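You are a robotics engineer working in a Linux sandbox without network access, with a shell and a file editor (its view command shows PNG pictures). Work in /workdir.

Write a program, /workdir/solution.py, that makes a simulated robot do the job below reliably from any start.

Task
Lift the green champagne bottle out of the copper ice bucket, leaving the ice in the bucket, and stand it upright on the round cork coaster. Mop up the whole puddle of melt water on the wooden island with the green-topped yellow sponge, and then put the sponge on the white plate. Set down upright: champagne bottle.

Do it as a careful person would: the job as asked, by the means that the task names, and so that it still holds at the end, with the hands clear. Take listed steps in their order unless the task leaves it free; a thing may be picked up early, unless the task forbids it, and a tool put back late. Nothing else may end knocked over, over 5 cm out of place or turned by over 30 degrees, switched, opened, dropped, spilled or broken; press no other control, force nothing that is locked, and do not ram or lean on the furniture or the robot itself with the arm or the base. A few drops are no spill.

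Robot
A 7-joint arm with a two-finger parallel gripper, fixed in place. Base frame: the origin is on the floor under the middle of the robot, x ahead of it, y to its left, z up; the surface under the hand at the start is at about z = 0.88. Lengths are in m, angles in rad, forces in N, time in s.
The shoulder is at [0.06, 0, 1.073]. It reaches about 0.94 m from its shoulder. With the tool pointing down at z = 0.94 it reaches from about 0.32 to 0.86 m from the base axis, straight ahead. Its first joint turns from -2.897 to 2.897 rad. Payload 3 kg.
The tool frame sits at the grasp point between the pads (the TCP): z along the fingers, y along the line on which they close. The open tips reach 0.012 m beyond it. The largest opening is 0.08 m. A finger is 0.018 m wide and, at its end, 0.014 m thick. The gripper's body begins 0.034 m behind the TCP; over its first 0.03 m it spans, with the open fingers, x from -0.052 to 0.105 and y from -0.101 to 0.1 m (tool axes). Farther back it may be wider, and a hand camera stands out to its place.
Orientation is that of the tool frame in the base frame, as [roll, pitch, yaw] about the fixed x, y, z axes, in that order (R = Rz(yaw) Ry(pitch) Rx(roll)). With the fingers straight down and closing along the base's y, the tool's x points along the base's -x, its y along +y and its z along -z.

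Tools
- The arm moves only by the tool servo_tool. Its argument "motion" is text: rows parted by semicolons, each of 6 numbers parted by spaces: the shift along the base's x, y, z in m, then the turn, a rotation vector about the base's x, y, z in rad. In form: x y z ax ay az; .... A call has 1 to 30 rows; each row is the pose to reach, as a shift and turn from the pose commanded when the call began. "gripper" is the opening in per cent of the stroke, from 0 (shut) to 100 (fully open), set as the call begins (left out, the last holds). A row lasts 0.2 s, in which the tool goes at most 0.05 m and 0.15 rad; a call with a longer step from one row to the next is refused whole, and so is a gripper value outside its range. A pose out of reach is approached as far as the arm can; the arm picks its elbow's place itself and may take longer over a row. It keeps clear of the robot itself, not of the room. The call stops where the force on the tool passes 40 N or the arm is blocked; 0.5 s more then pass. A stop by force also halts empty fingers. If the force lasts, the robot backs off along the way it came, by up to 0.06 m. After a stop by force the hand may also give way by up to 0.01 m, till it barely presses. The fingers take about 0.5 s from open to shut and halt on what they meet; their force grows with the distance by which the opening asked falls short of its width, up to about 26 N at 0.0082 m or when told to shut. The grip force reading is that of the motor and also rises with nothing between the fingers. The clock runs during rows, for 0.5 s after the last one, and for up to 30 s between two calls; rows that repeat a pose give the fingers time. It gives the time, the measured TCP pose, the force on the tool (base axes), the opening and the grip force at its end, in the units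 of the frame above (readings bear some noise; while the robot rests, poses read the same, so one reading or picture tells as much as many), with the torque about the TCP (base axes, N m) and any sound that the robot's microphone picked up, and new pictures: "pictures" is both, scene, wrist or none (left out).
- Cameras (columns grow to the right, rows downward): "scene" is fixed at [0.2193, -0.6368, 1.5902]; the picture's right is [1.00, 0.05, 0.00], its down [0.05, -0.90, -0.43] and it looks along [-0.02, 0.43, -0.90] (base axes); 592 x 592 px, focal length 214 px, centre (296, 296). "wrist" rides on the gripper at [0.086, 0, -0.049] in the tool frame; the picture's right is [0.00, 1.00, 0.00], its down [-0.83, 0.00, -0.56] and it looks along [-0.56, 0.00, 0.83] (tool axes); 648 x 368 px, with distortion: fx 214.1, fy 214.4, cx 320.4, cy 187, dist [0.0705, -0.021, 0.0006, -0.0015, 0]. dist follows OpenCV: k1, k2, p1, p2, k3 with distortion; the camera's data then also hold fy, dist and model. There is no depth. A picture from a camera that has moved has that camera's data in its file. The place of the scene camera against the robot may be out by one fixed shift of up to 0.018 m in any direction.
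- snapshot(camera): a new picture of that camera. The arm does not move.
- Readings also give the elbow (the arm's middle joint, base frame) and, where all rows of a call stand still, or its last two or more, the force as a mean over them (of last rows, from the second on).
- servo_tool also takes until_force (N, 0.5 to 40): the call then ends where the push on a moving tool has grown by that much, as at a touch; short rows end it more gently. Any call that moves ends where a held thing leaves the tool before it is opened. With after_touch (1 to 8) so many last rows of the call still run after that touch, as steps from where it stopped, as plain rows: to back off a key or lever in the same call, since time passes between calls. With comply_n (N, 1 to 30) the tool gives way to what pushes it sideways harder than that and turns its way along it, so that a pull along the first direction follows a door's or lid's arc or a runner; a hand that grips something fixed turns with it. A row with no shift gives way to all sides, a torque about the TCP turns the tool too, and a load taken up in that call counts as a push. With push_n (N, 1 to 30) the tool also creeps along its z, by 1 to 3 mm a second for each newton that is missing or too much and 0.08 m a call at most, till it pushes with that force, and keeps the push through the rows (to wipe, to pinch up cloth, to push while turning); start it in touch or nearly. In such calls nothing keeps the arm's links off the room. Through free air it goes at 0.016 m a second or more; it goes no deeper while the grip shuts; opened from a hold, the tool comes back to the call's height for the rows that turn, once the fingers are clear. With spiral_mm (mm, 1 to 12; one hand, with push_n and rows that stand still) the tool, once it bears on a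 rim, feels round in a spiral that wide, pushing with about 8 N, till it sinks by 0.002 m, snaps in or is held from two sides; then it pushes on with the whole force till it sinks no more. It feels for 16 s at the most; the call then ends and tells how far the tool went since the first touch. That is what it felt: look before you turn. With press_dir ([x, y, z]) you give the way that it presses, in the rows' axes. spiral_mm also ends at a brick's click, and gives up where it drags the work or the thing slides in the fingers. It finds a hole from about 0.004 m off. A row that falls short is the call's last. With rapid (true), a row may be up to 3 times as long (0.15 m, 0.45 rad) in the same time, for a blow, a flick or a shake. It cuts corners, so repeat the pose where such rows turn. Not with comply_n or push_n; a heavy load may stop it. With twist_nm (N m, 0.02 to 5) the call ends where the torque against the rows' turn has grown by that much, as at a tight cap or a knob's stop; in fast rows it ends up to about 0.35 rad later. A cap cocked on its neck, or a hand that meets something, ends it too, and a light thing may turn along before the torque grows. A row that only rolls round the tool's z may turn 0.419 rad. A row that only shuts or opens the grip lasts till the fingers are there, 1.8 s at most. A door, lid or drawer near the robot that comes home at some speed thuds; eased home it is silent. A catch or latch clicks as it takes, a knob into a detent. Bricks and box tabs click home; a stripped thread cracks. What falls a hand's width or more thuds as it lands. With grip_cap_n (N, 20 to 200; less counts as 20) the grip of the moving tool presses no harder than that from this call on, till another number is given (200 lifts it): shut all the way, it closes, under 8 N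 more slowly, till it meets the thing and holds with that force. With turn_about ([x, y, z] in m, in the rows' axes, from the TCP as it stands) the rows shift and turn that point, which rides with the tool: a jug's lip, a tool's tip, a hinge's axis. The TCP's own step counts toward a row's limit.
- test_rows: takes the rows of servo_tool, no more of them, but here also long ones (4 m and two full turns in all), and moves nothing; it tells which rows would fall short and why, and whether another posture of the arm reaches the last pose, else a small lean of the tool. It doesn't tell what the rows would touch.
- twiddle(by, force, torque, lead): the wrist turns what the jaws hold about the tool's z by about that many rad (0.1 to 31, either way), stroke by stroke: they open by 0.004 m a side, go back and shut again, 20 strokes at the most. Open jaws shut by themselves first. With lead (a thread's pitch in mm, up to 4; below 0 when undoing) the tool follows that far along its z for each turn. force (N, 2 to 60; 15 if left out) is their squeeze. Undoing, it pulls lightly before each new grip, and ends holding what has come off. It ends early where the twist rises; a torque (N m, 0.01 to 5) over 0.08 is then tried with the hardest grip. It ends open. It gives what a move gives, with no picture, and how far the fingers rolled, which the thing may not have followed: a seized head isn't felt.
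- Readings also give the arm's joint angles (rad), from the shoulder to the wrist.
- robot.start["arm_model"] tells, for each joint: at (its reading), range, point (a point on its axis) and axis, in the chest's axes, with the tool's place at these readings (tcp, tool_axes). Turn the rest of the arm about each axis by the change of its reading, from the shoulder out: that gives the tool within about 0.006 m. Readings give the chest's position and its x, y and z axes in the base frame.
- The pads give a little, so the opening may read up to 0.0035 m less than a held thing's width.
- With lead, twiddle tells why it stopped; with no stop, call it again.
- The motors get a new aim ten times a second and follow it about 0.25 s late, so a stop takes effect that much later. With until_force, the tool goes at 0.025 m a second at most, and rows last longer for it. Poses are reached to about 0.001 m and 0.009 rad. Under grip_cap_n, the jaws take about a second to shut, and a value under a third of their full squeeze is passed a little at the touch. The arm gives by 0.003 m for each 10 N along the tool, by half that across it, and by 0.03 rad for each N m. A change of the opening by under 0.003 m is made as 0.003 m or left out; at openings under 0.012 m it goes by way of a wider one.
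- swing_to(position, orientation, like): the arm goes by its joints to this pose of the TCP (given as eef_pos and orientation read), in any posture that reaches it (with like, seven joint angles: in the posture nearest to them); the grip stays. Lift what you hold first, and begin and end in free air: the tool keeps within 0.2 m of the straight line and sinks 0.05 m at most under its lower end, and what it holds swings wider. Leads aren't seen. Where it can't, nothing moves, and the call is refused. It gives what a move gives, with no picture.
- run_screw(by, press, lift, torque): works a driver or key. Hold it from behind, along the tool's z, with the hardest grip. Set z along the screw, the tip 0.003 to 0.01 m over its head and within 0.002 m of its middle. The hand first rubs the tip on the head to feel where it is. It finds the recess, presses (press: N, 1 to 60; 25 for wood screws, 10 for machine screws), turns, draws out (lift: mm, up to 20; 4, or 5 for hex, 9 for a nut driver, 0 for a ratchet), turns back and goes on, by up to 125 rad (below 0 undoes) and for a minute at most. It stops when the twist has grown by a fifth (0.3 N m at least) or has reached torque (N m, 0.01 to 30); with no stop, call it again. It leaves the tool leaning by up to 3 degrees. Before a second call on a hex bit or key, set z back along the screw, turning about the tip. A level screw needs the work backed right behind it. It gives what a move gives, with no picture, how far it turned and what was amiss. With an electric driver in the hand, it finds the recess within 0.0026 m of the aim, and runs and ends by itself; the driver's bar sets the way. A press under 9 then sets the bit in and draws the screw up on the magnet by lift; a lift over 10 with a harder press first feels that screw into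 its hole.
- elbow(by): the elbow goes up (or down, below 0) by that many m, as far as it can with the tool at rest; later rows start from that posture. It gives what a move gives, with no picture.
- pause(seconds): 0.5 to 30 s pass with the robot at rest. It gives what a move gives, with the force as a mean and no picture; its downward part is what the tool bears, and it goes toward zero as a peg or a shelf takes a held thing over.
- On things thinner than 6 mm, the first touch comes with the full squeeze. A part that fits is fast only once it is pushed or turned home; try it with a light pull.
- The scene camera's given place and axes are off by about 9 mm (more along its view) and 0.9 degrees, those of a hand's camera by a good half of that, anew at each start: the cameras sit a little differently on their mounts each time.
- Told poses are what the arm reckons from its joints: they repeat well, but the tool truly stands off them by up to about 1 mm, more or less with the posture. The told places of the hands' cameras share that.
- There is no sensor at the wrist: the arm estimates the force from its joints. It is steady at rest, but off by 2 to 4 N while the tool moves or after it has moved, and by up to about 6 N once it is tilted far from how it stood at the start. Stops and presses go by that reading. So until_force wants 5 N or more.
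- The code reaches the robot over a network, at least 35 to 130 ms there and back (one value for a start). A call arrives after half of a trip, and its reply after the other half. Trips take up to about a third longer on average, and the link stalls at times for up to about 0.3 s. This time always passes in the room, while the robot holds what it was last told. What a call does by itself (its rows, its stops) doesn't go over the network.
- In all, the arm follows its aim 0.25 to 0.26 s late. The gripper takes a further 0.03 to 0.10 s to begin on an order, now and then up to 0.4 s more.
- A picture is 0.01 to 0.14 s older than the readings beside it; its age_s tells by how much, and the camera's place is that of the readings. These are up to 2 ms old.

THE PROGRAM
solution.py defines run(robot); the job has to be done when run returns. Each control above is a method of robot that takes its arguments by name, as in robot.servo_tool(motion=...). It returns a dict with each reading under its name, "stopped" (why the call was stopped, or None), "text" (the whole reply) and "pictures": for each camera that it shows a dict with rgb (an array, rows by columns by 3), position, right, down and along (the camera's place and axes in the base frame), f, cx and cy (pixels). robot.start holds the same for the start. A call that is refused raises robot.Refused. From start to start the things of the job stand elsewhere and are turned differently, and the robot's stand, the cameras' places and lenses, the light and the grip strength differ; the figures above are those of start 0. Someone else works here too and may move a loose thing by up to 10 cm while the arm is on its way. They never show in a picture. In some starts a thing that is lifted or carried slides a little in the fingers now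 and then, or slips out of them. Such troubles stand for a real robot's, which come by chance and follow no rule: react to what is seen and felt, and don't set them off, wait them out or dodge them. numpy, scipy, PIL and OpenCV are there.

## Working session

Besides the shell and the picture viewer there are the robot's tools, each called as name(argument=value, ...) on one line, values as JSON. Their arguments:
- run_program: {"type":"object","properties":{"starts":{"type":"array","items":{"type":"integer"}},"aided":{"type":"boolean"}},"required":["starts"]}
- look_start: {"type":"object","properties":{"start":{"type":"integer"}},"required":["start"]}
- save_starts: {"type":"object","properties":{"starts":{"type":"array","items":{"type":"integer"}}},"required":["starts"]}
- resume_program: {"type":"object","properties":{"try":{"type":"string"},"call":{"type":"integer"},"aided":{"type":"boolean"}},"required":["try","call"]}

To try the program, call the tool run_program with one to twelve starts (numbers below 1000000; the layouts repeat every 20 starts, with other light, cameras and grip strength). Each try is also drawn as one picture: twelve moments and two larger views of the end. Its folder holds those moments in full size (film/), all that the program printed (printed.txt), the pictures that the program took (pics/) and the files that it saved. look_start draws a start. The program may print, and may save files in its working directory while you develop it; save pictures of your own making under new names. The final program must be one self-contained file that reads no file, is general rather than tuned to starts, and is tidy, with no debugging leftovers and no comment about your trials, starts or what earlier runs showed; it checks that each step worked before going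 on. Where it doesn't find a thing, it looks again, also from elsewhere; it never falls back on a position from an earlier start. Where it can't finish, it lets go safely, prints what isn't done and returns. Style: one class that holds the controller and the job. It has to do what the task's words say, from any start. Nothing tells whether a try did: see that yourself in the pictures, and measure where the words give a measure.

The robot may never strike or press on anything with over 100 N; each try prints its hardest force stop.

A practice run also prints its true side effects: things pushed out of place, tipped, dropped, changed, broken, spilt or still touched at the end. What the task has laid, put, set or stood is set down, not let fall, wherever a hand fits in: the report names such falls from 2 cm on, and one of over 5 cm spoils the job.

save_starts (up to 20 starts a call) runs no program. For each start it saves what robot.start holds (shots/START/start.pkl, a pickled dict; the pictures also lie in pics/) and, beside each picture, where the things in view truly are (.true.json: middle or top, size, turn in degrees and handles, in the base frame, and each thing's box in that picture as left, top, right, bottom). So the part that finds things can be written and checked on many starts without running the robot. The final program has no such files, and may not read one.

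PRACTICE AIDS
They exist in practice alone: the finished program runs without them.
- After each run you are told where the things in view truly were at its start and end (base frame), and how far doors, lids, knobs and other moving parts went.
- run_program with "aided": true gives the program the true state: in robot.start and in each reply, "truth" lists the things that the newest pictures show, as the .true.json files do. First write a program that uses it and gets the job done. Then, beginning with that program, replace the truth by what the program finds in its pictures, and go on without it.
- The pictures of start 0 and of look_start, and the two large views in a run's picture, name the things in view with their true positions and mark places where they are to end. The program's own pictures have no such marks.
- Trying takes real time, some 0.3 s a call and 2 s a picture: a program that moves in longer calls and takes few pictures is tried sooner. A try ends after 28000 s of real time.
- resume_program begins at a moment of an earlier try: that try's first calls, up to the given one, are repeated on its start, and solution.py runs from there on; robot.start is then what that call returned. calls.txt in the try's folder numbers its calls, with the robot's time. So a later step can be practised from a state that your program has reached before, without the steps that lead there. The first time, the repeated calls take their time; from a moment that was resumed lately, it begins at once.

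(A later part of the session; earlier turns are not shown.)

View /workdir/pics/m0.png

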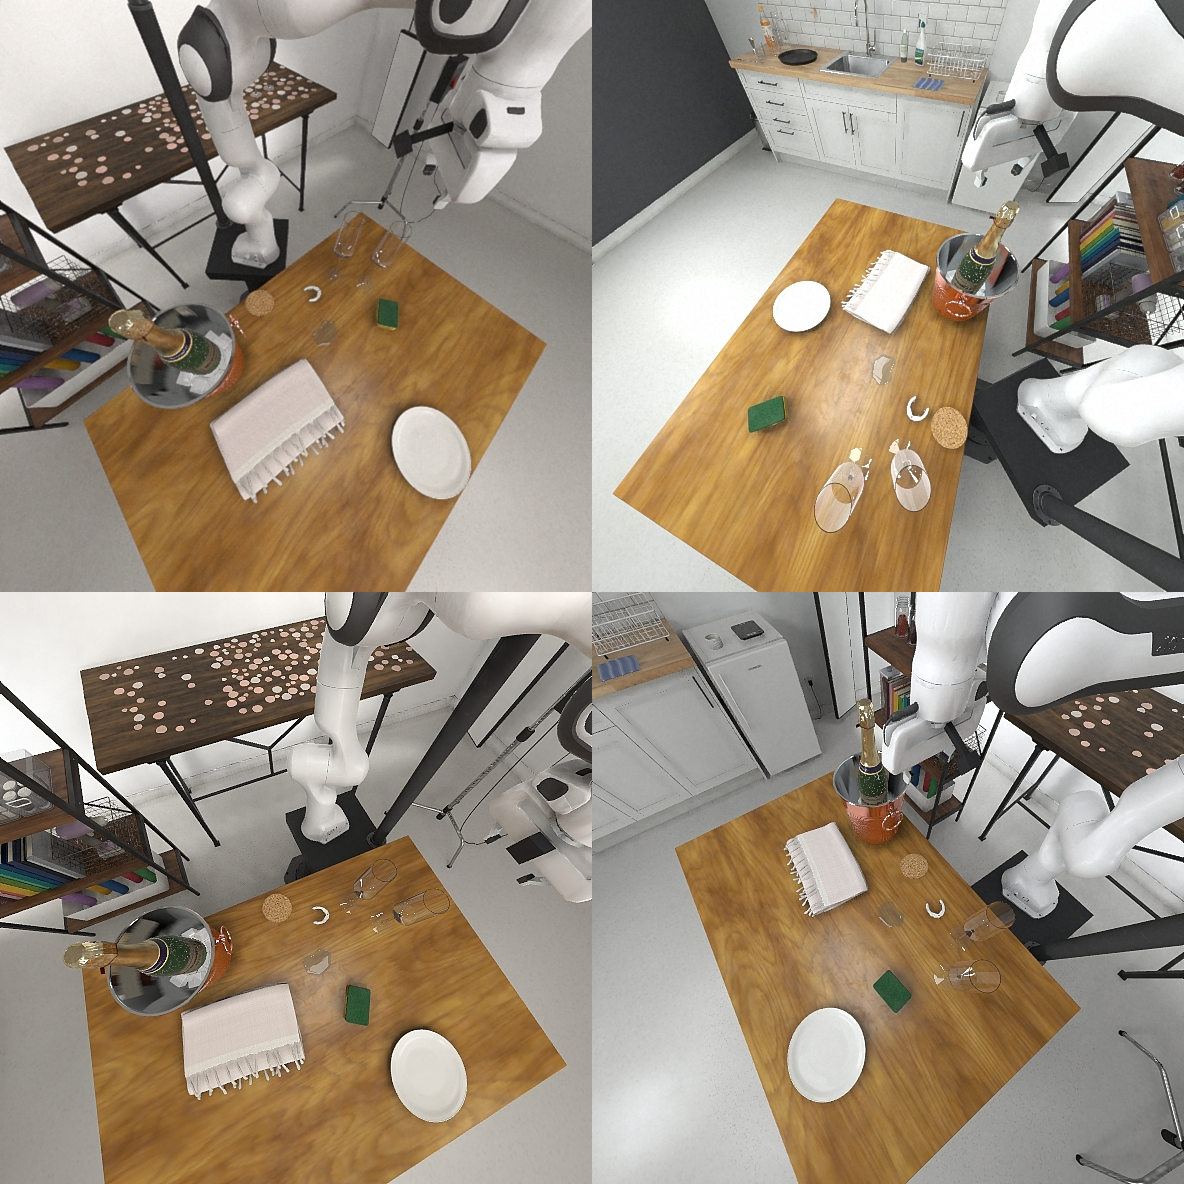

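View /workdir/pics/m1.png

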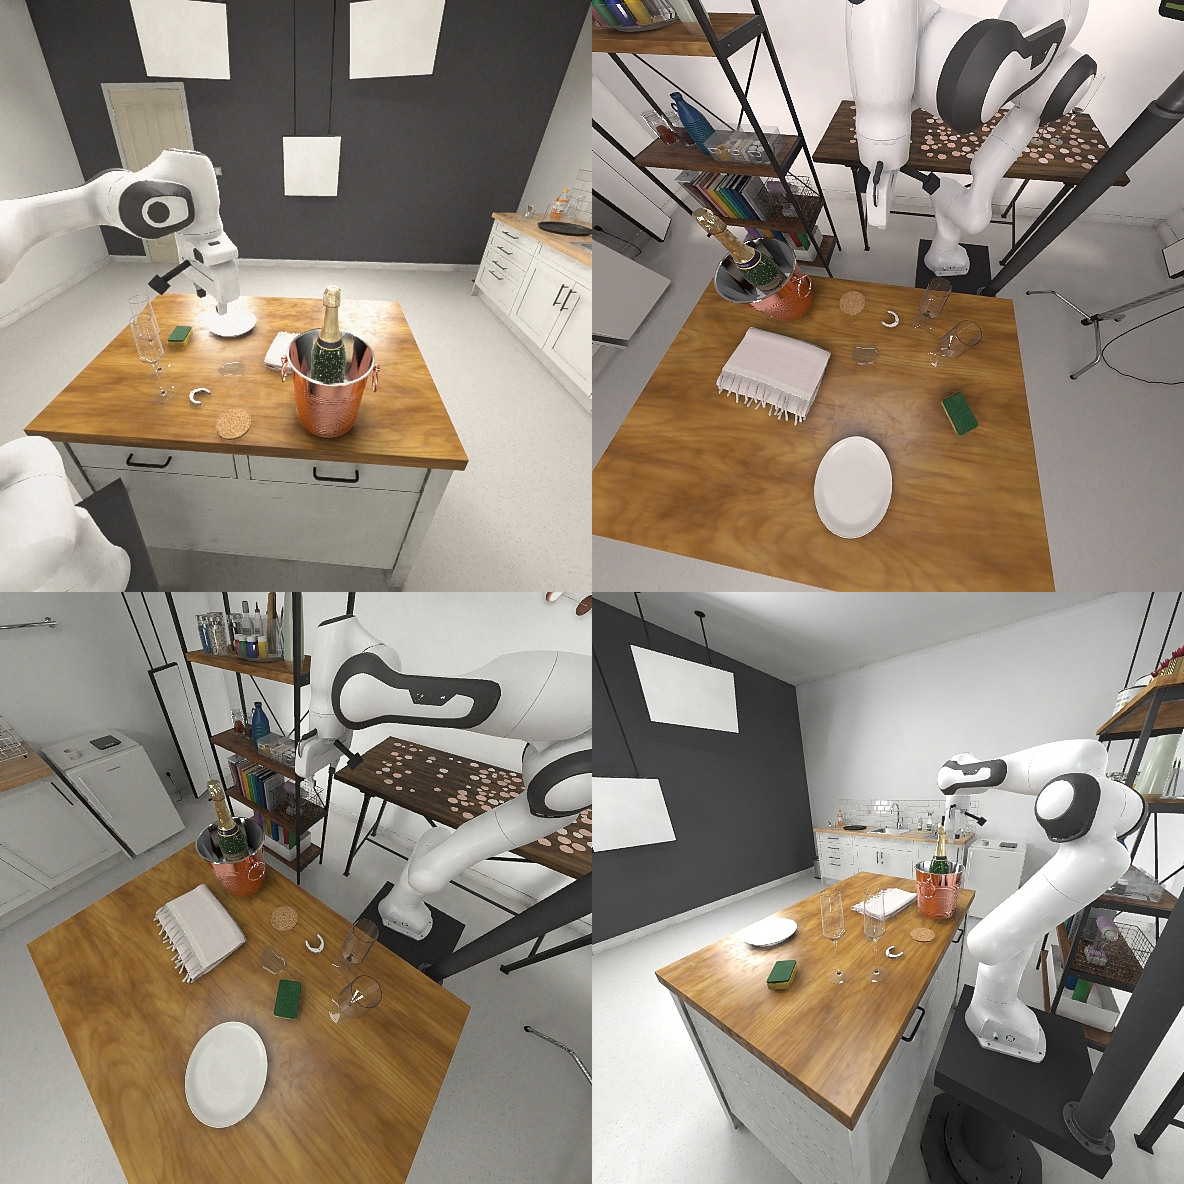

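View /workdir/pics/m2.png

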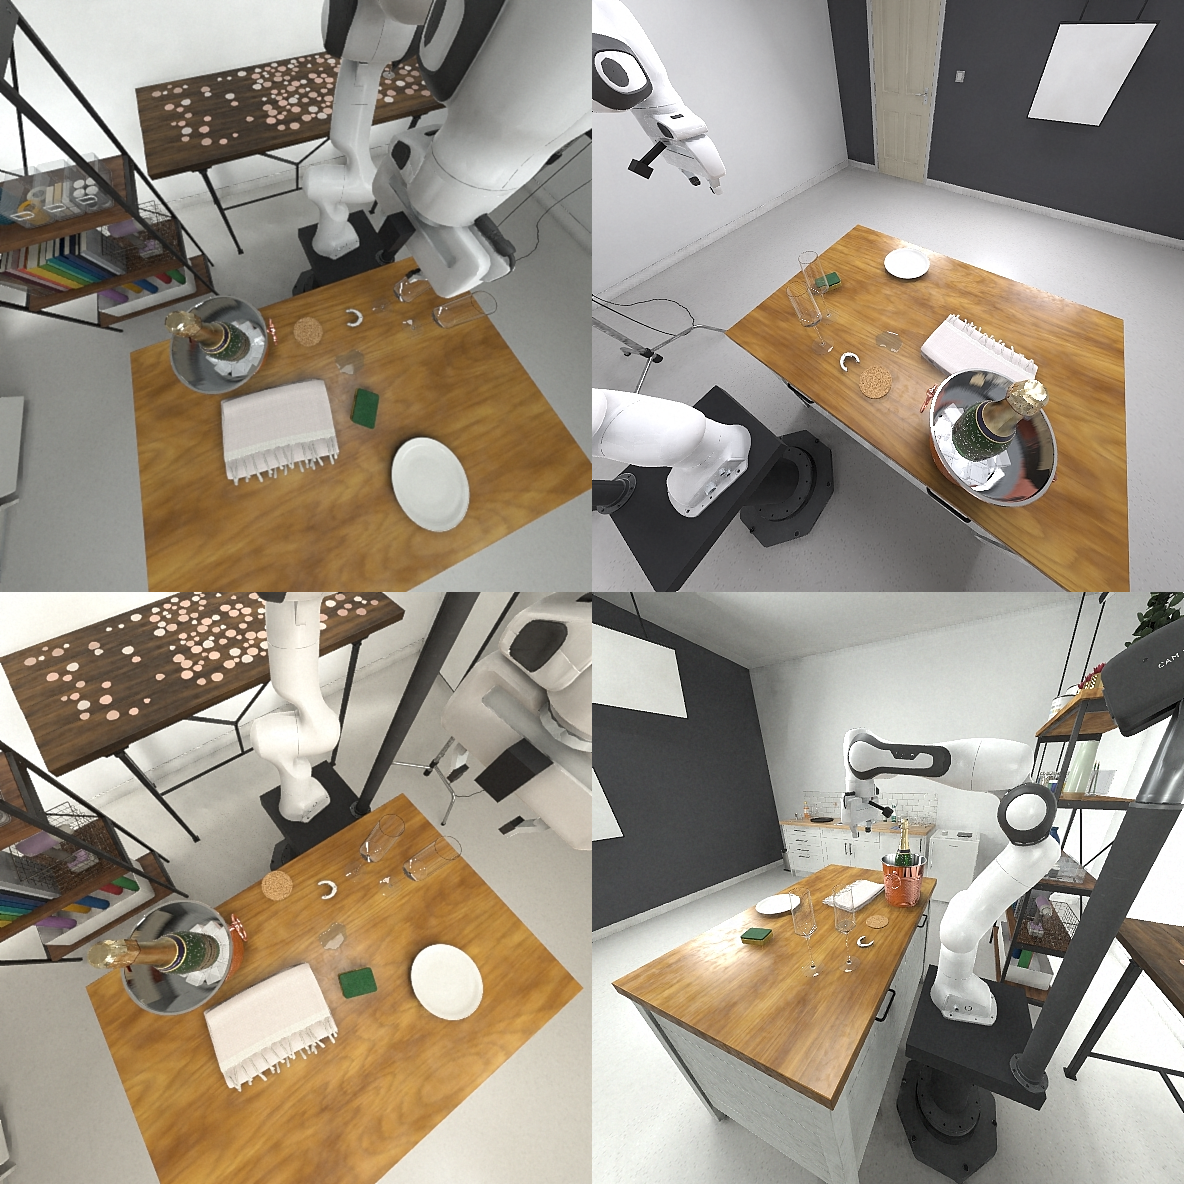

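View /workdir/pics/m3.png

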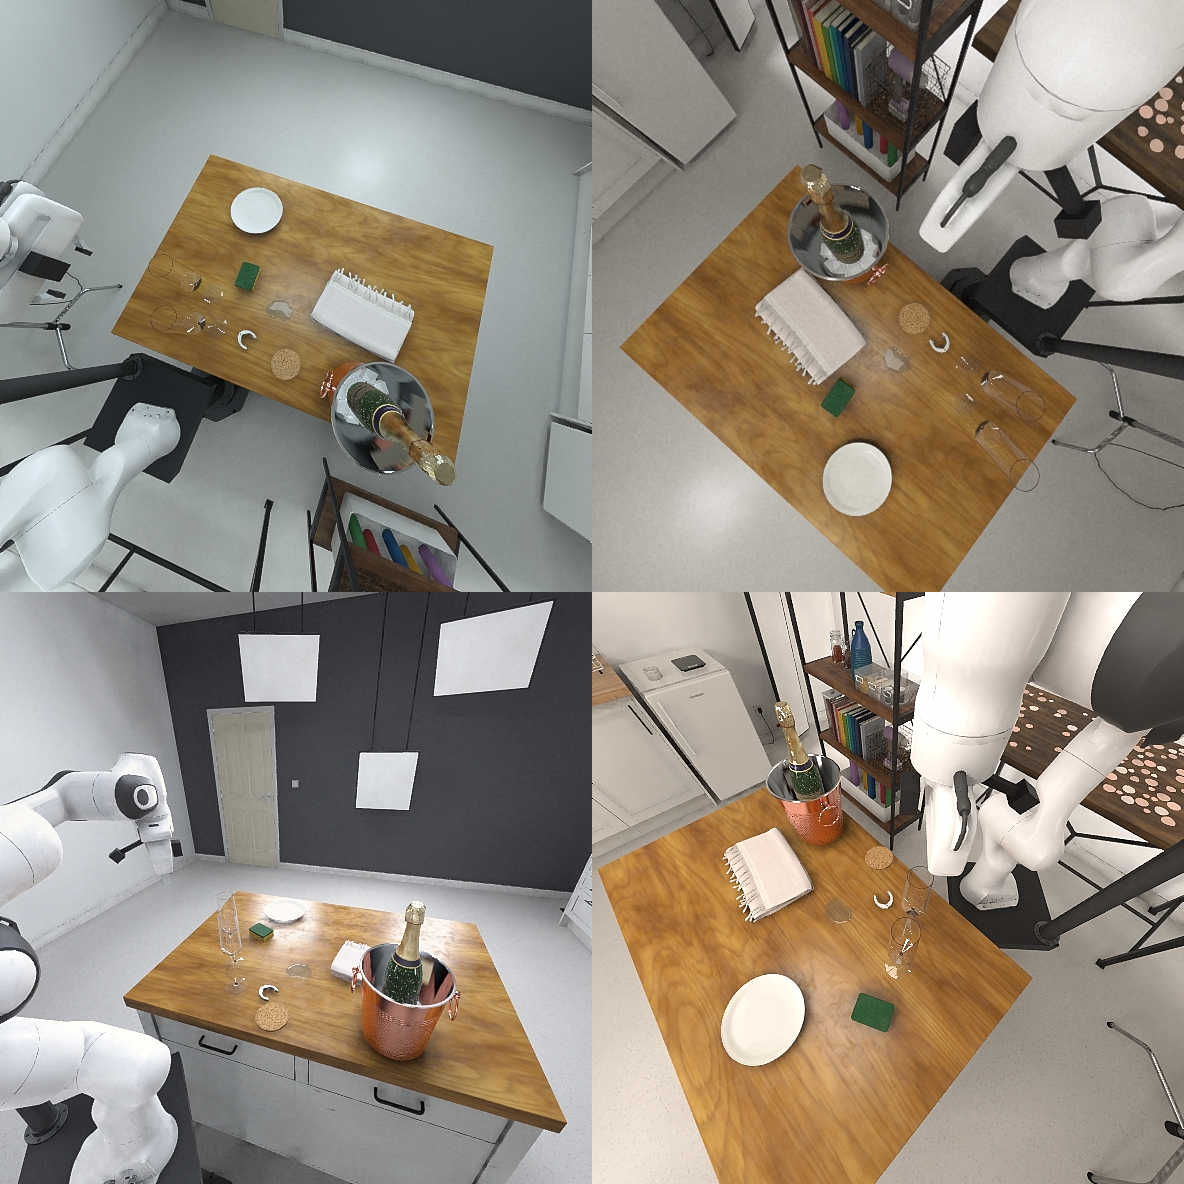

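View /workdir/pics/m4.png

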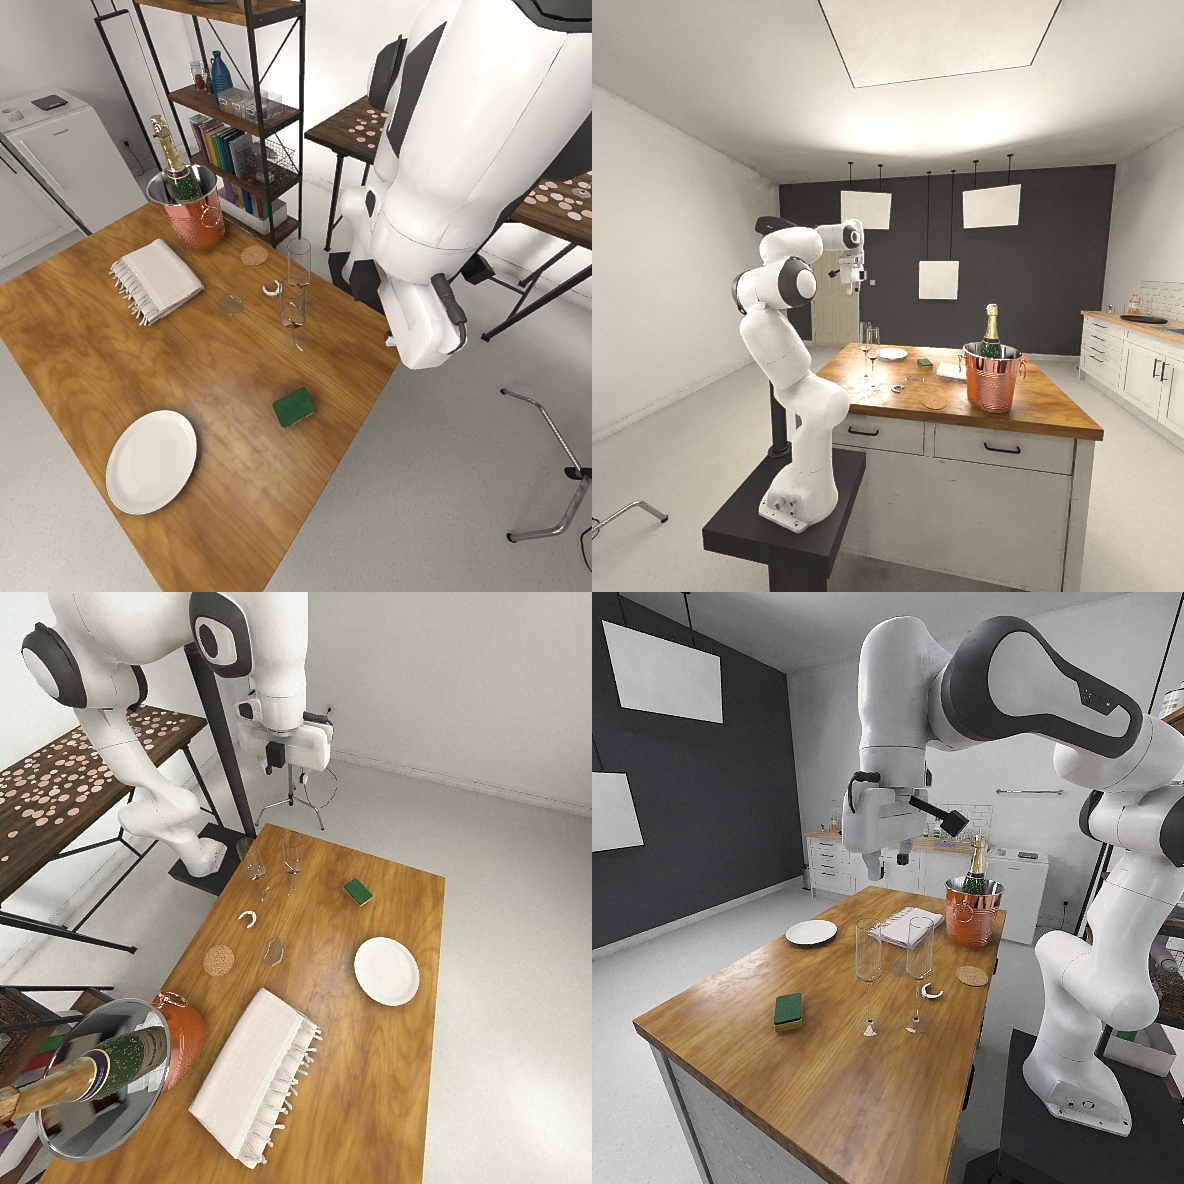

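```bash
cd /workdir; cat > lay.py <<'E'
import pickle,json,numpy as np,cv2
from PIL import Image
tiles=[]
for s in range(20):
    d=pickle.load(open(f'shots/{s}/start.pkl','rb'))
    t=json.load(open(f'shots/{s}/pics/000_scene.true.json'))['things']
    T={x['name']:x for x in t}
    b=T['champagne bottle']; a=np.radians(b['yaw']-90); R=np.array([[np.cos(a),-np.sin(a)],[np.sin(a),np.cos(a)]]); o=np.array(b['centre'][:2])
    f=lambda p:np.round(R.T@(np.array(p[:2])-o),3)
    dist=lambda n:round(float(np.hypot(T[n]['centre'][0]-.06,T[n]['centre'][1])),3)
    print(s,'sh',f([.06,0]),'co',f(T['coaster']['centre']),'sp',f(T['sponge']['centre']),'pl',f(T['side plate']['centre']),'| dists',[dist(n) for n in ['champagne bottle','coaster','sponge','side plate']], 'tcp',f(d['eef_pos']),d['eef_pos'][2])
    c=d['pictures']['scene']
    u,v=np.meshgrid(np.arange(0.55,0.10,-0.0016),np.arange(0.30,-0.12,-0.0016))
    P=np.stack([v,u],-1)@R.T+o; P=np.dstack([P,np.full(u.shape,.88)])-c['position']
    z=P@c['along']; x=c['cx']+c['f']*(P@c['right'])/z; y=c['cy']+c['f']*(P@c['down'])/z
    tiles.append(cv2.remap(c['rgb'],x.astype('f4'),y.astype('f4'),cv2.INTER_CUBIC))
Image.fromarray(np.vstack([np.hstack(tiles[5*i:5*i+5]) for i in range(4)])).save('pics/rect.png')
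names=set()
for s in range(20):
  for c in ['scene','wrist']:
    for x in json.load(open(f'shots/{s}/pics/000_{c}.true.json'))['things']:
        if x['name'] not in names: names.add(x['name']); print(s,x)
E
python lay.py
```

```text
0 sh [-0.328  0.433] co [-0.072  0.226] sp [0.255 0.518] pl [0.565 0.296] | dists [0.543, 0.329, 0.59, 0.903] tcp [0.14  0.558] 1.3015
1 sh [-0.378  0.197] co [-0.07   0.398] sp [0.413 0.549] pl [0.507 0.221] | dists [0.427, 0.368, 0.866, 0.886] tcp [ 0.039 -0.063] 1.3122
2 sh [-0.37  0.58] co [-0.053  0.267] sp [0.308 0.373] pl [0.526 0.468] | dists [0.688, 0.445, 0.709, 0.903] tcp [0.115 0.695] 1.2284
3 sh [-0.37  0.48] co [-0.01   0.223] sp [0.284 0.505] pl [0.503 0.526] | dists [0.606, 0.442, 0.654, 0.874] tcp [-0.025  0.191] 1.2521
4 sh [-0.378  0.498] co [-0.058  0.259] sp [0.31  0.567] pl [0.419 0.387] | dists [0.625, 0.399, 0.691, 0.804] tcp [-0.067  0.262] 1.291
5 sh [-0.37  0.58] co [-0.02   0.236] sp [0.288 0.626] pl [0.485 0.355] | dists [0.688, 0.491, 0.66, 0.884] tcp [-0.11   0.357] 1.252
6 sh [-0.37  0.53] co [0.025 0.244] sp [0.212 0.434] pl [0.425 0.426] | dists [0.646, 0.488, 0.59, 0.802] tcp [-0.247  0.169] 1.2674
7 sh [-0.31  0.39] co [-0.019  0.227] sp [0.277 0.658] pl [0.528 0.511] | dists [0.498, 0.334, 0.645, 0.847] tcp [-0.072  0.066] 1.2502
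8 sh [-0.37  0.48] co [0.018 0.223] sp [0.289 0.298] pl [0.505 0.382] | dists [0.606, 0.465, 0.684, 0.88] tcp [0.009 0.362] 1.2967
9 sh [-0.36  0.59] co [0.019 0.281] sp [0.252 0.672] pl [0.526 0.453] | dists [0.691, 0.489, 0.617, 0.897] tcp [0.073 0.79 ] 1.3417
10 sh [-0.37  0.53] co [-0.072  0.262] sp [0.298 0.298] pl [0.434 0.512] | dists [0.646, 0.401, 0.707, 0.804] tcp [0.105 0.491] 1.3444
11 sh [-0.31  0.39] co [0.041 0.238] sp [0.432 0.518] pl [0.552 0.286] | dists [0.498, 0.382, 0.753, 0.868] tcp [0.055 0.314] 1.2918
12 sh [-0.42  0.58] co [-0.002  0.233] sp [0.231 0.468] pl [0.49  0.543] | dists [0.716, 0.543, 0.661, 0.911] tcp [0.055 0.668] 1.2287
13 sh [-0.42  0.53] co [0.022 0.277] sp [0.351 0.251] pl [0.488 0.445] | dists [0.676, 0.509, 0.82, 0.912] tcp [-0.107  0.181] 1.3043
14 sh [-0.378  0.548] co [-0.052  0.342] sp [0.32  0.538] pl [0.524 0.503] | dists [0.666, 0.385, 0.699, 0.903] tcp [-0.041  0.63 ] 1.3095
15 sh [-0.328  0.547] co [-0.072  0.252] sp [0.261 0.609] pl [0.466 0.435] | dists [0.638, 0.391, 0.592, 0.802] tcp [0.043 0.517] 1.3172
16 sh [-0.328  0.547] co [-0.045  0.234] sp [0.272 0.682] pl [0.559 0.497] | dists [0.638, 0.423, 0.615, 0.889] tcp [0.141 0.739] 1.288
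17 sh [-0.42  0.58] co [-0.054  0.223] sp [0.323 0.272] pl [0.463 0.486] | dists [0.716, 0.511, 0.804, 0.888] tcp [-0.046  0.568] 1.346
18 sh [-0.37  0.58] co [0.005 0.228] sp [0.365 0.632] pl [0.515 0.404] | dists [0.688, 0.514, 0.737, 0.902] tcp [0.073 0.67 ] 1.2682
19 sh [-0.31  0.39] co [-0.063  0.253] sp [0.332 0.643] pl [0.569 0.291] | dists [0.498, 0.282, 0.69, 0.885] tcp [0.033 0.661] 1.3364
0 {'name': 'champagne bottle', 'centre': [-0.014, -0.538, 1.12], 'size': [0.088, 0.088, 0.3], 'yaw': 45.0, 'tilt': 0, 'foot_top_z': [0.97, 1.27], 'box': [140, 324, 221, 375]}
0 {'name': 'coaster', 'centre': [0.095, -0.327, 0.883], 'size': [0.1, 0.1, 0.006], 'yaw': -130.0, 'tilt': 0, 'foot_top_z': [0.88, 0.886], 'box': [245, 290, 274, 317]}
0 {'name': 'sponge', 'centre': [0.533, -0.352, 0.896], 'corners': [[0.512, -0.303, 0.883], [0.495, -0.391, 0.897], [0.554, -0.402, 0.883], [0.571, -0.314, 0.883]], 'top_z': 0.912, 'box': [375, 298, 399, 330]}
0 {'name': 'side plate', 'centre': [0.595, -0.728, 0.89], 'size': [0.2, 0.197, 0.02], 'yaw': -111.0, 'tilt': 0, 'foot_top_z': [0.88, 0.9], 'box': [392, 406, 471, 499]}
0 {'name': 'champagne flute', 'centre': [0.48, -0.23, 1.023], 'size': [0.074, 0.074, 0.286], 'yaw': 45.0, 'tilt': 0, 'foot_top_z': [0.88, 1.166], 'box': [356, 221, 412, 293]}
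1 {'name': 'foil hood', 'centre': [0.47, 0.132, 1.273], 'size': [0.04, 0.048, 0.043], 'yaw': 135.0, 'tilt': 0, 'foot_top_z': [1.251, 1.294], 'box': [397, 201, 427, 229]}
1 {'name': 'right bucket ring handle', 'centre': [0.391, 0.218, 1.033], 'handles': [[0.391, 0.218, 0.999]], 'moves': 'turns', 'axis': [0.75, 0.66, 0.0], 'pivot': [0.391, 0.218, 1.067], 'now': 0.1, 'shut_open': [0.0, 150.0], 'box': [353, 301, 379, 317]}
1 {'name': 'copper ice bucket', 'centre': [0.47, 0.126, 0.993], 'size': [0.261, 0.224, 0.225], 'yaw': 131.0, 'tilt': 0, 'foot_top_z': [0.88, 1.105], 'box': [340, 233, 428, 321]}
1 {'name': 'ice cube', 'centre': [0.516, 0.083, 0.948], 'size': [0.035, 0.036, 0.043], 'yaw': 170.0, 'tilt': 6, 'foot_top_z': [0.925, 0.972]}
3 {'name': 'foil cutter', 'centre': [0.152, 0.41, 0.886], 'size': [0.056, 0.035, 0.011], 'yaw': -20.0, 'tilt': 0, 'foot_top_z': [0.88, 0.891], 'box': [334, 311, 349, 326]}
3 {'name': 'foil cutter jaw', 'centre': [0.138, 0.384, 0.886], 'moves': 'turns', 'axis': [0.0, 0.0, 1.0], 'pivot': [0.127, 0.407, 0.885], 'now': -0.0, 'shut_open': [0.0, 22.0], 'box': [347, 308, 353, 324]}
```

View /workdir/pics/rect.png

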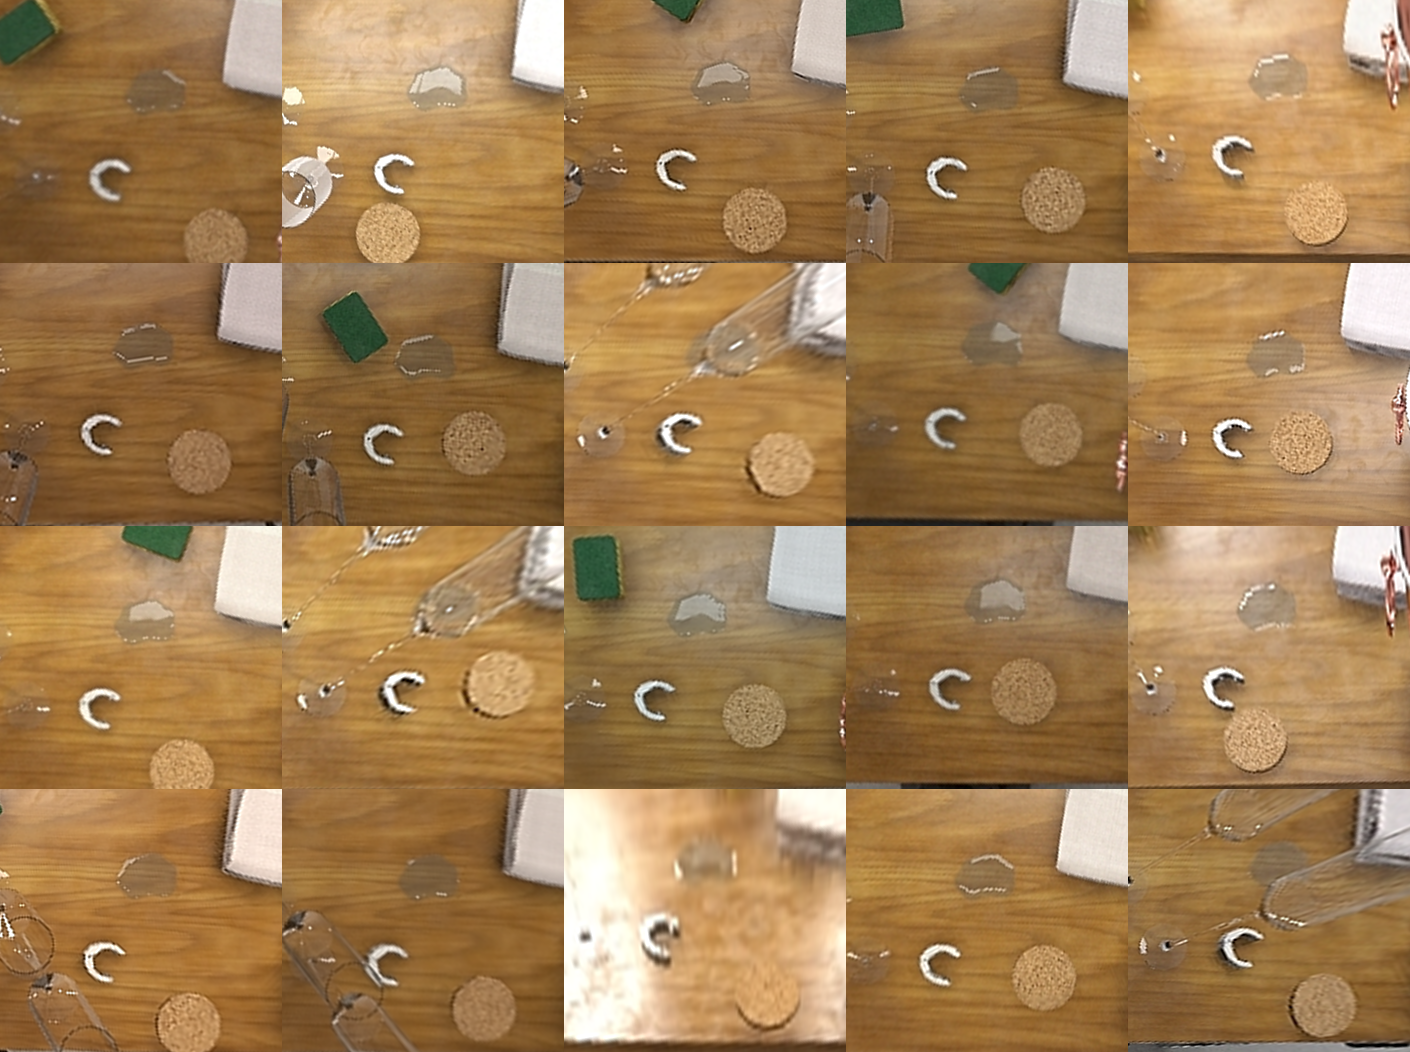

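```bash
cd /workdir; cat > solution.py <<'E'
import numpy as np, pickle
from scipy.spatial.transform import Rotation as Rot
def run(robot):
    st={'p':np.array(robot.start['eef_pos']),'R':Rot.from_euler('xyz',robot.start['orientation'])}
    log=[]
    def go(poses,**k):
        rows=';'.join(' '.join('%.5f'%v for v in np.r_[p-st['p'],(R*st['R'].inv()).as_rotvec()]) for p,R in poses)
        t=robot.test_rows(motion=rows); print('TEST',{a:b for a,b in t.items()})
        r=robot.servo_tool(motion=rows,**k); print(r['text'])
        log.append((poses,r)); st['p'],st['R']=poses[-1]; return r
    def line(p,R,**k):
        w=(R*st['R'].inv()).as_rotvec(); n=int(max(np.linalg.norm(p-st['p'])/.04,np.linalg.norm(w)/.13))+1
        return go([(st['p']+(p-st['p'])*t,Rot.from_rotvec(w*t)*st['R']) for t in list(np.linspace(0,1,n+1)[1:])+[1]],**k)
    T={x['name']:x for x in robot.start['truth']}
    sh=np.array([.06,0,0])
    az=lambda n:np.arctan2(T[n]['centre'][1],T[n]['centre'][0]-.06)
    a0=az('champagne bottle')+0.65
    D=Rot.from_euler('xyz',[np.pi,0,np.pi])
    line(np.r_[st['p'][:2],1.45],st['R'])
    for a,rad,t in [(a0+.6,.42,.25),(a0,.52,.3),(a0-.6,.42,.25),(a0,.3,.1)]:
        line(sh+[rad*np.cos(a),rad*np.sin(a),1.42],Rot.from_euler('z',a)*Rot.from_euler('y',t)*D,pictures='both')
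    print(robot.elbow(by=-0.03)['text'])
    pickle.dump(log,open('log.pkl','wb'))
E
```

```text
(no output)
```

run_program(starts=[0,2], aided=true)

```text
start 0: the program ran to its end; ended at 13 s after 11 calls; force stops 0; side effects: none; picture: runs/002_start0/film.png
truly, at the start (base frame, m): champagne bottle middle [-0.014, -0.538, 1.12], turned 45.0 degrees; coaster middle [0.095, -0.327, 0.883], turned -130.0 degrees; sponge middle [0.533, -0.352, 0.896]; side plate middle [0.595, -0.728, 0.89], turned -111.0 degrees; champagne flute middle [0.48, -0.23, 1.023], turned 45.0 degrees; champagne flute middle [0.364, -0.202, 1.023], turned 45.0 degrees
truly, at the end (base frame, m): champagne bottle middle [-0.014, -0.538, 1.12], turned 45.0 degrees; coaster middle [0.095, -0.327, 0.883], turned -130.0 degrees; sponge middle [0.533, -0.352, 0.896]; side plate middle [0.595, -0.728, 0.89], turned -111.0 degrees; champagne flute middle [0.364, -0.202, 1.023], turned 45.0 degrees; champagne flute middle [0.48, -0.23, 1.023], turned 45.0 degrees
truly, parts that move: right bucket ring handle turns from 0 (shut) to 150 (open) degrees: 0.1 at the start, 0.1 to 0.1 on the way, 0.1 at the end
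d', 'centre': [-0.01, -0.541, 1.273], 'size': [0.04, 0.048, 0.043], 'yaw': 45.0, 'tilt': 0, 'foot_top_z': [1.251, 1.294]}], 'pictures': {}}
time_s: 8.8
eef_pos: [0.0624, -0.3282, 1.4179]
orientation: [-3.135, -0.232, 1.682]
ft_force: [-0.2, 0.3, -2.0]
torque: [0.03, -0.01, 0.13]
gripper_width: 0.0802
grasp_force: 0.0
joint angles: [-0.969, -0.354, -0.386, 1.436, -0.136, 2.264, 0.066]
elbow: [0.013, 0.0139, 1.396]
joints allow a turn about the tool's z of: [2.094, -5.76]
chest position: [-0.0001, 0.0001, 1.0731]
chest axes: [[1.0, -0.0001, 0.0], [0.0001, 1.0, 0.0], [0.0, 0.0, 1.0]]
TEST {'stopped': None, 'text': 'every row is in reach', 'every row is in reach': '', 'truth': [{'name': 'champagne bottle', 'centre': [-0.014, -0.538, 1.12], 'size': [0.088, 0.088, 0.3], 'yaw': 45.0, 'tilt': 0, 'foot_top_z': [0.97, 1.27]}, {'name': 'coaster', 'centre': [0.095, -0.327, 0.883], 'size': [0.1, 0.1, 0.006], 'yaw': -130.0, 'tilt': 0, 'foot_top_z': [0.88, 0.886]}, {'name': 'sponge', 'centre': [0.533, -0.352, 0.896], 'corners': [[0.512, -0.303, 0.883], [0.495, -0.391, 0.897], [0.554, -0.402, 0.883], [0.571, -0.314, 0.883]], 'top_z': 0.912}, {'name': 'side plate', 'centre': [0.595, -0.728, 0.89], 'size': [0.2, 0.197, 0.02], 'yaw': -111.0, 'tilt': 0, 'foot_top_z': [0.88, 0.9]}, {'name': 'foil hood', 'centre': [-0.01, -0.541, 1.273], 'size': [0.04, 0.048, 0.043], 'yaw': 45.0, 'tilt': 0, 'foot_top_z': [1.251, 1.294]}, {'name': 'right bucket ring handle', 'centre': [0.076, -0.461, 1.033], 'handles': [[0.077, -0.461, 0.999]], 'moves': 'turns', 'axis': [0.66, -0.76, 0.0], 'pivot': [0.076, -0.462, 1.067], 'now': 0.1, 'shut_open': [0.0, 150.0]}], 'pictures': {}}
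time_s: 11.1
eef_pos: [0.2467, -0.1703, 1.4177]
orientation: [-3.103, -0.088, 2.279]
ft_force: [0.9, -0.3, -1.8]
torque: [-0.05, 0.01, 0.02]
gripper_width: 0.0802
grasp_force: 0.0
joint angles: [-0.74, -0.618, 0.012, 1.698, -0.023, 2.152, 0.12]
elbow: [-0.0251, 0.0792, 1.3779]
joints allow a turn about the tool's z of: [3.316, -6.283]
chest position: [-0.0, -0.0, 1.0731]
chest axes: [[1.0, 0.0001, 0.0], [-0.0001, 1.0, 0.0], [0.0, 0.0, 1.0]]
time_s: 13.2
eef_pos: [0.2466, -0.1705, 1.418]
orientation: [-3.105, -0.086, 2.279]
ft_force: [-0.3, 0.3, -1.0]
torque: [-0.09, -0.06, 0.06]
gripper_width: 0.0802
grasp_force: 0.1
joint angles: [-1.751, -0.771, 0.422, 1.677, 0.267, 2.224, -0.428]
elbow: [0.1232, 0.157, 1.3518]
chest position: [0.0001, -0.0, 1.0731]
chest axes: [[1.0, 0.0, -0.0001], [0.0, 1.0, 0.0], [0.0001, 0.0, 1.0]]

start 2: the program ran to its end; ended at 16 s after 11 calls; force stops 0; side effects: none; picture: runs/002_start2/film.png
truly, at the start (base frame, m): champagne bottle middle [0.64, 0.37, 1.12], turned -180.0 degrees; coaster middle [0.373, 0.317, 0.883], turned 128.0 degrees; sponge middle [0.267, 0.678, 0.896]; side plate middle [0.172, 0.896, 0.89], turned 79.0 degrees; champagne flute middle [0.073, 0.502, 1.023], turned -180.0 degrees; champagne flute middle [0.135, 0.401, 1.023], turned -180.0 degrees
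truly, at the end (base frame, m): champagne bottle middle [0.64, 0.37, 1.12], turned -180.0 degrees; coaster middle [0.373, 0.317, 0.883], turned 128.0 degrees; sponge middle [0.267, 0.678, 0.896]; side plate middle [0.172, 0.896, 0.89], turned 79.0 degrees; champagne flute middle [0.135, 0.401, 1.023], turned -180.0 degrees; champagne flute middle [0.073, 0.502, 1.023], turned -180.0 degrees
truly, parts that move: right bucket ring handle turns from 0 (shut) to 150 (open) degrees: 0.1 at the start, 0.1 to 0.1 on the way, 0.1 at the end
0.0], [0.0001, 1.0, 0.0], [0.0, 0.0, 1.0]]
TEST {'stopped': None, 'text': 'every row is in reach', 'every row is in reach': '', 'truth': [{'name': 'champagne bottle', 'centre': [0.64, 0.37, 1.12], 'size': [0.088, 0.088, 0.3], 'yaw': -180.0, 'tilt': 0, 'foot_top_z': [0.97, 1.27]}, {'name': 'coaster', 'centre': [0.373, 0.317, 0.883], 'size': [0.1, 0.1, 0.006], 'yaw': 128.0, 'tilt': 0, 'foot_top_z': [0.88, 0.886]}, {'name': 'sponge', 'centre': [0.267, 0.678, 0.896], 'corners': [[0.267, 0.624, 0.897], [0.317, 0.699, 0.909], [0.267, 0.732, 0.883], [0.217, 0.657, 0.883]], 'top_z': 0.912}, {'name': 'side plate', 'centre': [0.172, 0.896, 0.89], 'size': [0.2, 0.197, 0.02], 'yaw': 79.0, 'tilt': 0, 'foot_top_z': [0.88, 0.9]}, {'name': 'foil hood', 'centre': [0.639, 0.376, 1.273], 'size': [0.04, 0.048, 0.043], 'yaw': -180.0, 'tilt': 0, 'foot_top_z': [1.251, 1.294]}, {'name': 'right bucket ring handle', 'centre': [0.522, 0.38, 1.033], 'handles': [[0.522, 0.38, 0.999]], 'moves': 'turns', 'axis': [0.07, 1.0, 0.0], 'pivot': [0.522, 0.38, 1.067], 'now': 0.1, 'shut_open': [0.0, 150.0]}, {'name': 'champagne flute', 'centre': [0.135, 0.401, 1.023], 'size': [0.074, 0.074, 0.286], 'yaw': -180.0, 'tilt': 0, 'foot_top_z': [0.88, 1.166]}, {'name': 'ice cube', 'centre':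 [0.578, 0.36, 0.948], 'size': [0.037, 0.036, 0.043], 'yaw': -79.0, 'tilt': 0, 'foot_top_z': [0.927, 0.97]}, {'name': 'ice cube', 'centre': [0.601, 0.329, 0.948], 'size': [0.035, 0.036, 0.043], 'yaw': -79.0, 'tilt': 0, 'foot_top_z': [0.927, 0.97]}, {'name': 'copper ice bucket', 'centre': [0.643, 0.372, 0.993], 'size': [0.261, 0.224, 0.225], 'yaw': 176.0, 'tilt': 0, 'foot_top_z': [0.88, 1.105]}], 'pictures': {}}
time_s: 14.7
eef_pos: [0.1634, 0.2813, 1.3339]
orientation: [-3.141, -0.099, -1.921]
ft_force: [0.0, 0.3, 0.5]
torque: [-0.08, 0.17, 0.15]
gripper_width: 0.08
grasp_force: 0.2
joint angles: [2.0, -0.742, -0.421, 1.95, -0.255, 1.969, 0.384]
elbow: [0.1558, -0.1302, 1.3569]
joints allow a turn about the tool's z of: [2.269, -4.538]
chest position: [0.0001, 0.0, 1.073]
chest axes: [[1.0, 0.0, 0.0], [0.0, 1.0, 0.0], [0.0, 0.0, 1.0]]
time_s: 16.3
eef_pos: [0.1639, 0.2813, 1.3338]
orientation: [3.14, -0.099, -1.921]
ft_force: [-0.3, 0.8, 0.2]
torque: [-0.18, -0.05, 0.07]
gripper_width: 0.08
grasp_force: 0.2
joint angles: [2.384, -0.888, -0.559, 1.927, -0.4, 2.059, 0.621]
elbow: [0.2361, -0.1059, 1.326]
chest position: [0.0001, 0.0, 1.073]
chest axes: [[1.0, 0.0001, 0.0], [-0.0001, 1.0, 0.0001], [0.0, -0.0001, 1.0]]
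```

```bash
cd /workdir; ls -R runs/002_start2; cat runs/002_start2/calls.txt | cut -c1-200; grep -v '^chest\|^torque\|^grip\|^grasp' runs/002_start2/printed.txt | sed "s/'truth'.*//" | cut -c1-900
```

```text
runs/002_start2:
calls.txt
film
film.png
log.pkl
pics
printed.txt
solution.py

runs/002_start2/film:
00_0s.png
01_0s.png
02_8s.png
03_8s.png
04_10s.png
05_10s.png
06_12s.png
07_12s.png
08_15s.png
09_15s.png
10_16s.png
11_16s.png

runs/002_start2/pics:
000_scene.json
000_scene.png
000_wrist.json
000_wrist.png
004_scene.json
004_scene.png
004_wrist.json
004_wrist.png
006_scene.json
006_scene.png
006_wrist.json
006_wrist.png
008_scene.json
008_scene.png
008_wrist.json
008_wrist.png
010_scene.json
010_scene.png
010_wrist.json
010_wrist.png
1 0.1 s test_rows
2 3.7 s servo_tool
3 3.8 s test_rows
4 7.5 s servo_tool
5 7.6 s test_rows
6 10.0 s servo_tool
7 10.1 s test_rows
8 12.4 s servo_tool
9 12.6 s test_rows
10 14.7 s servo_tool
11 16.3 s elbow
TEST {'stopped': None, 'text': "would fall short: row 4, 5, 6, 7 (row 4: the arm would meet the robot's body; short by 0.012 m and 0.0 rad; another posture of the arm reaches the last pose)", 'would fall short': "row 4, 5, 6, 7 (row 4: the arm would meet the robot's body; short by 0.012 m and 0.0 rad; another posture of the arm reaches the last pose)", 
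time_s: 3.7
eef_pos: [-0.0551, 0.4845, 1.3646]
orientation: [-3.141, 0.0, -3.142]
ft_force: [-0.2, -0.9, 0.5]
joint angles: [2.782, -0.12, -0.885, 1.386, -0.096, 1.833, 1.876]
elbow: [0.069, 0.065, 1.3931]
out of reach, approached as far as the arm can: row 4 (row 4: the arm would meet the robot's body; short by 0.012 m and 0.0 rad)
joints allow a turn about the tool's z of: [0.175, -5.411]
TEST {'stopped': None, 'text': 'every row is in reach', 'every row is in reach': '', 
time_s: 7.5
eef_pos: [-0.0423, 0.4074, 1.3343]
orientation: [-3.138, -0.25, -1.325]
ft_force: [-0.8, 0.7, -0.7]
joint angles: [2.655, -0.239, -0.689, 1.539, -0.122, 2.033, 0.14]
elbow: [0.096, 0.0398, 1.395]
joints allow a turn about the tool's z of: [0.0, -3.84]
TEST {'stopped': None, 'text': 'every row is in reach', 'every row is in reach': '', 
time_s: 10.0
eef_pos: [0.2394, 0.4879, 1.3342]
orientation: [3.14, -0.297, -1.924]
ft_force: [0.5, 0.9, 1.0]
joint angles: [1.897, 0.367, -0.988, 0.993, 0.269, 2.215, -0.188]
elbow: [0.0751, 0.1689, 1.352]
joints allow a turn about the tool's z of: [2.618, -3.491]
TEST {'stopped': None, 'text': 'every row is in reach', 'every row is in reach': '', 
time_s: 12.4
eef_pos: [0.4027, 0.2428, 1.3341]
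orientation: [3.14, -0.253, -2.526]
ft_force: [-0.9, 0.6, 1.0]
joint angles: [1.923, -0.4, -0.977, 1.529, -0.262, 2.072, 0.305]
elbow: [0.1519, -0.0518, 1.3819]
joints allow a turn about the tool's z of: [1.92, -4.712]
TEST {'stopped': None, 'text': 'every row is in reach', 'every row is in reach': '', 
time_s: 14.7
eef_pos: [0.1634, 0.2813, 1.3339]
orientation: [-3.141, -0.099, -1.921]
ft_force: [0.0, 0.3, 0.5]
joint angles: [2.0, -0.742, -0.421, 1.95, -0.255, 1.969, 0.384]
elbow: [0.1558, -0.1302, 1.3569]
joints allow a turn about the tool's z of: [2.269, -4.538]
time_s: 16.3
eef_pos: [0.1639, 0.2813, 1.3338]
orientation: [3.14, -0.099, -1.921]
ft_force: [-0.3, 0.8, 0.2]
joint angles: [2.384, -0.888, -0.559, 1.927, -0.4, 2.059, 0.621]
elbow: [0.2361, -0.1059, 1.326]
```

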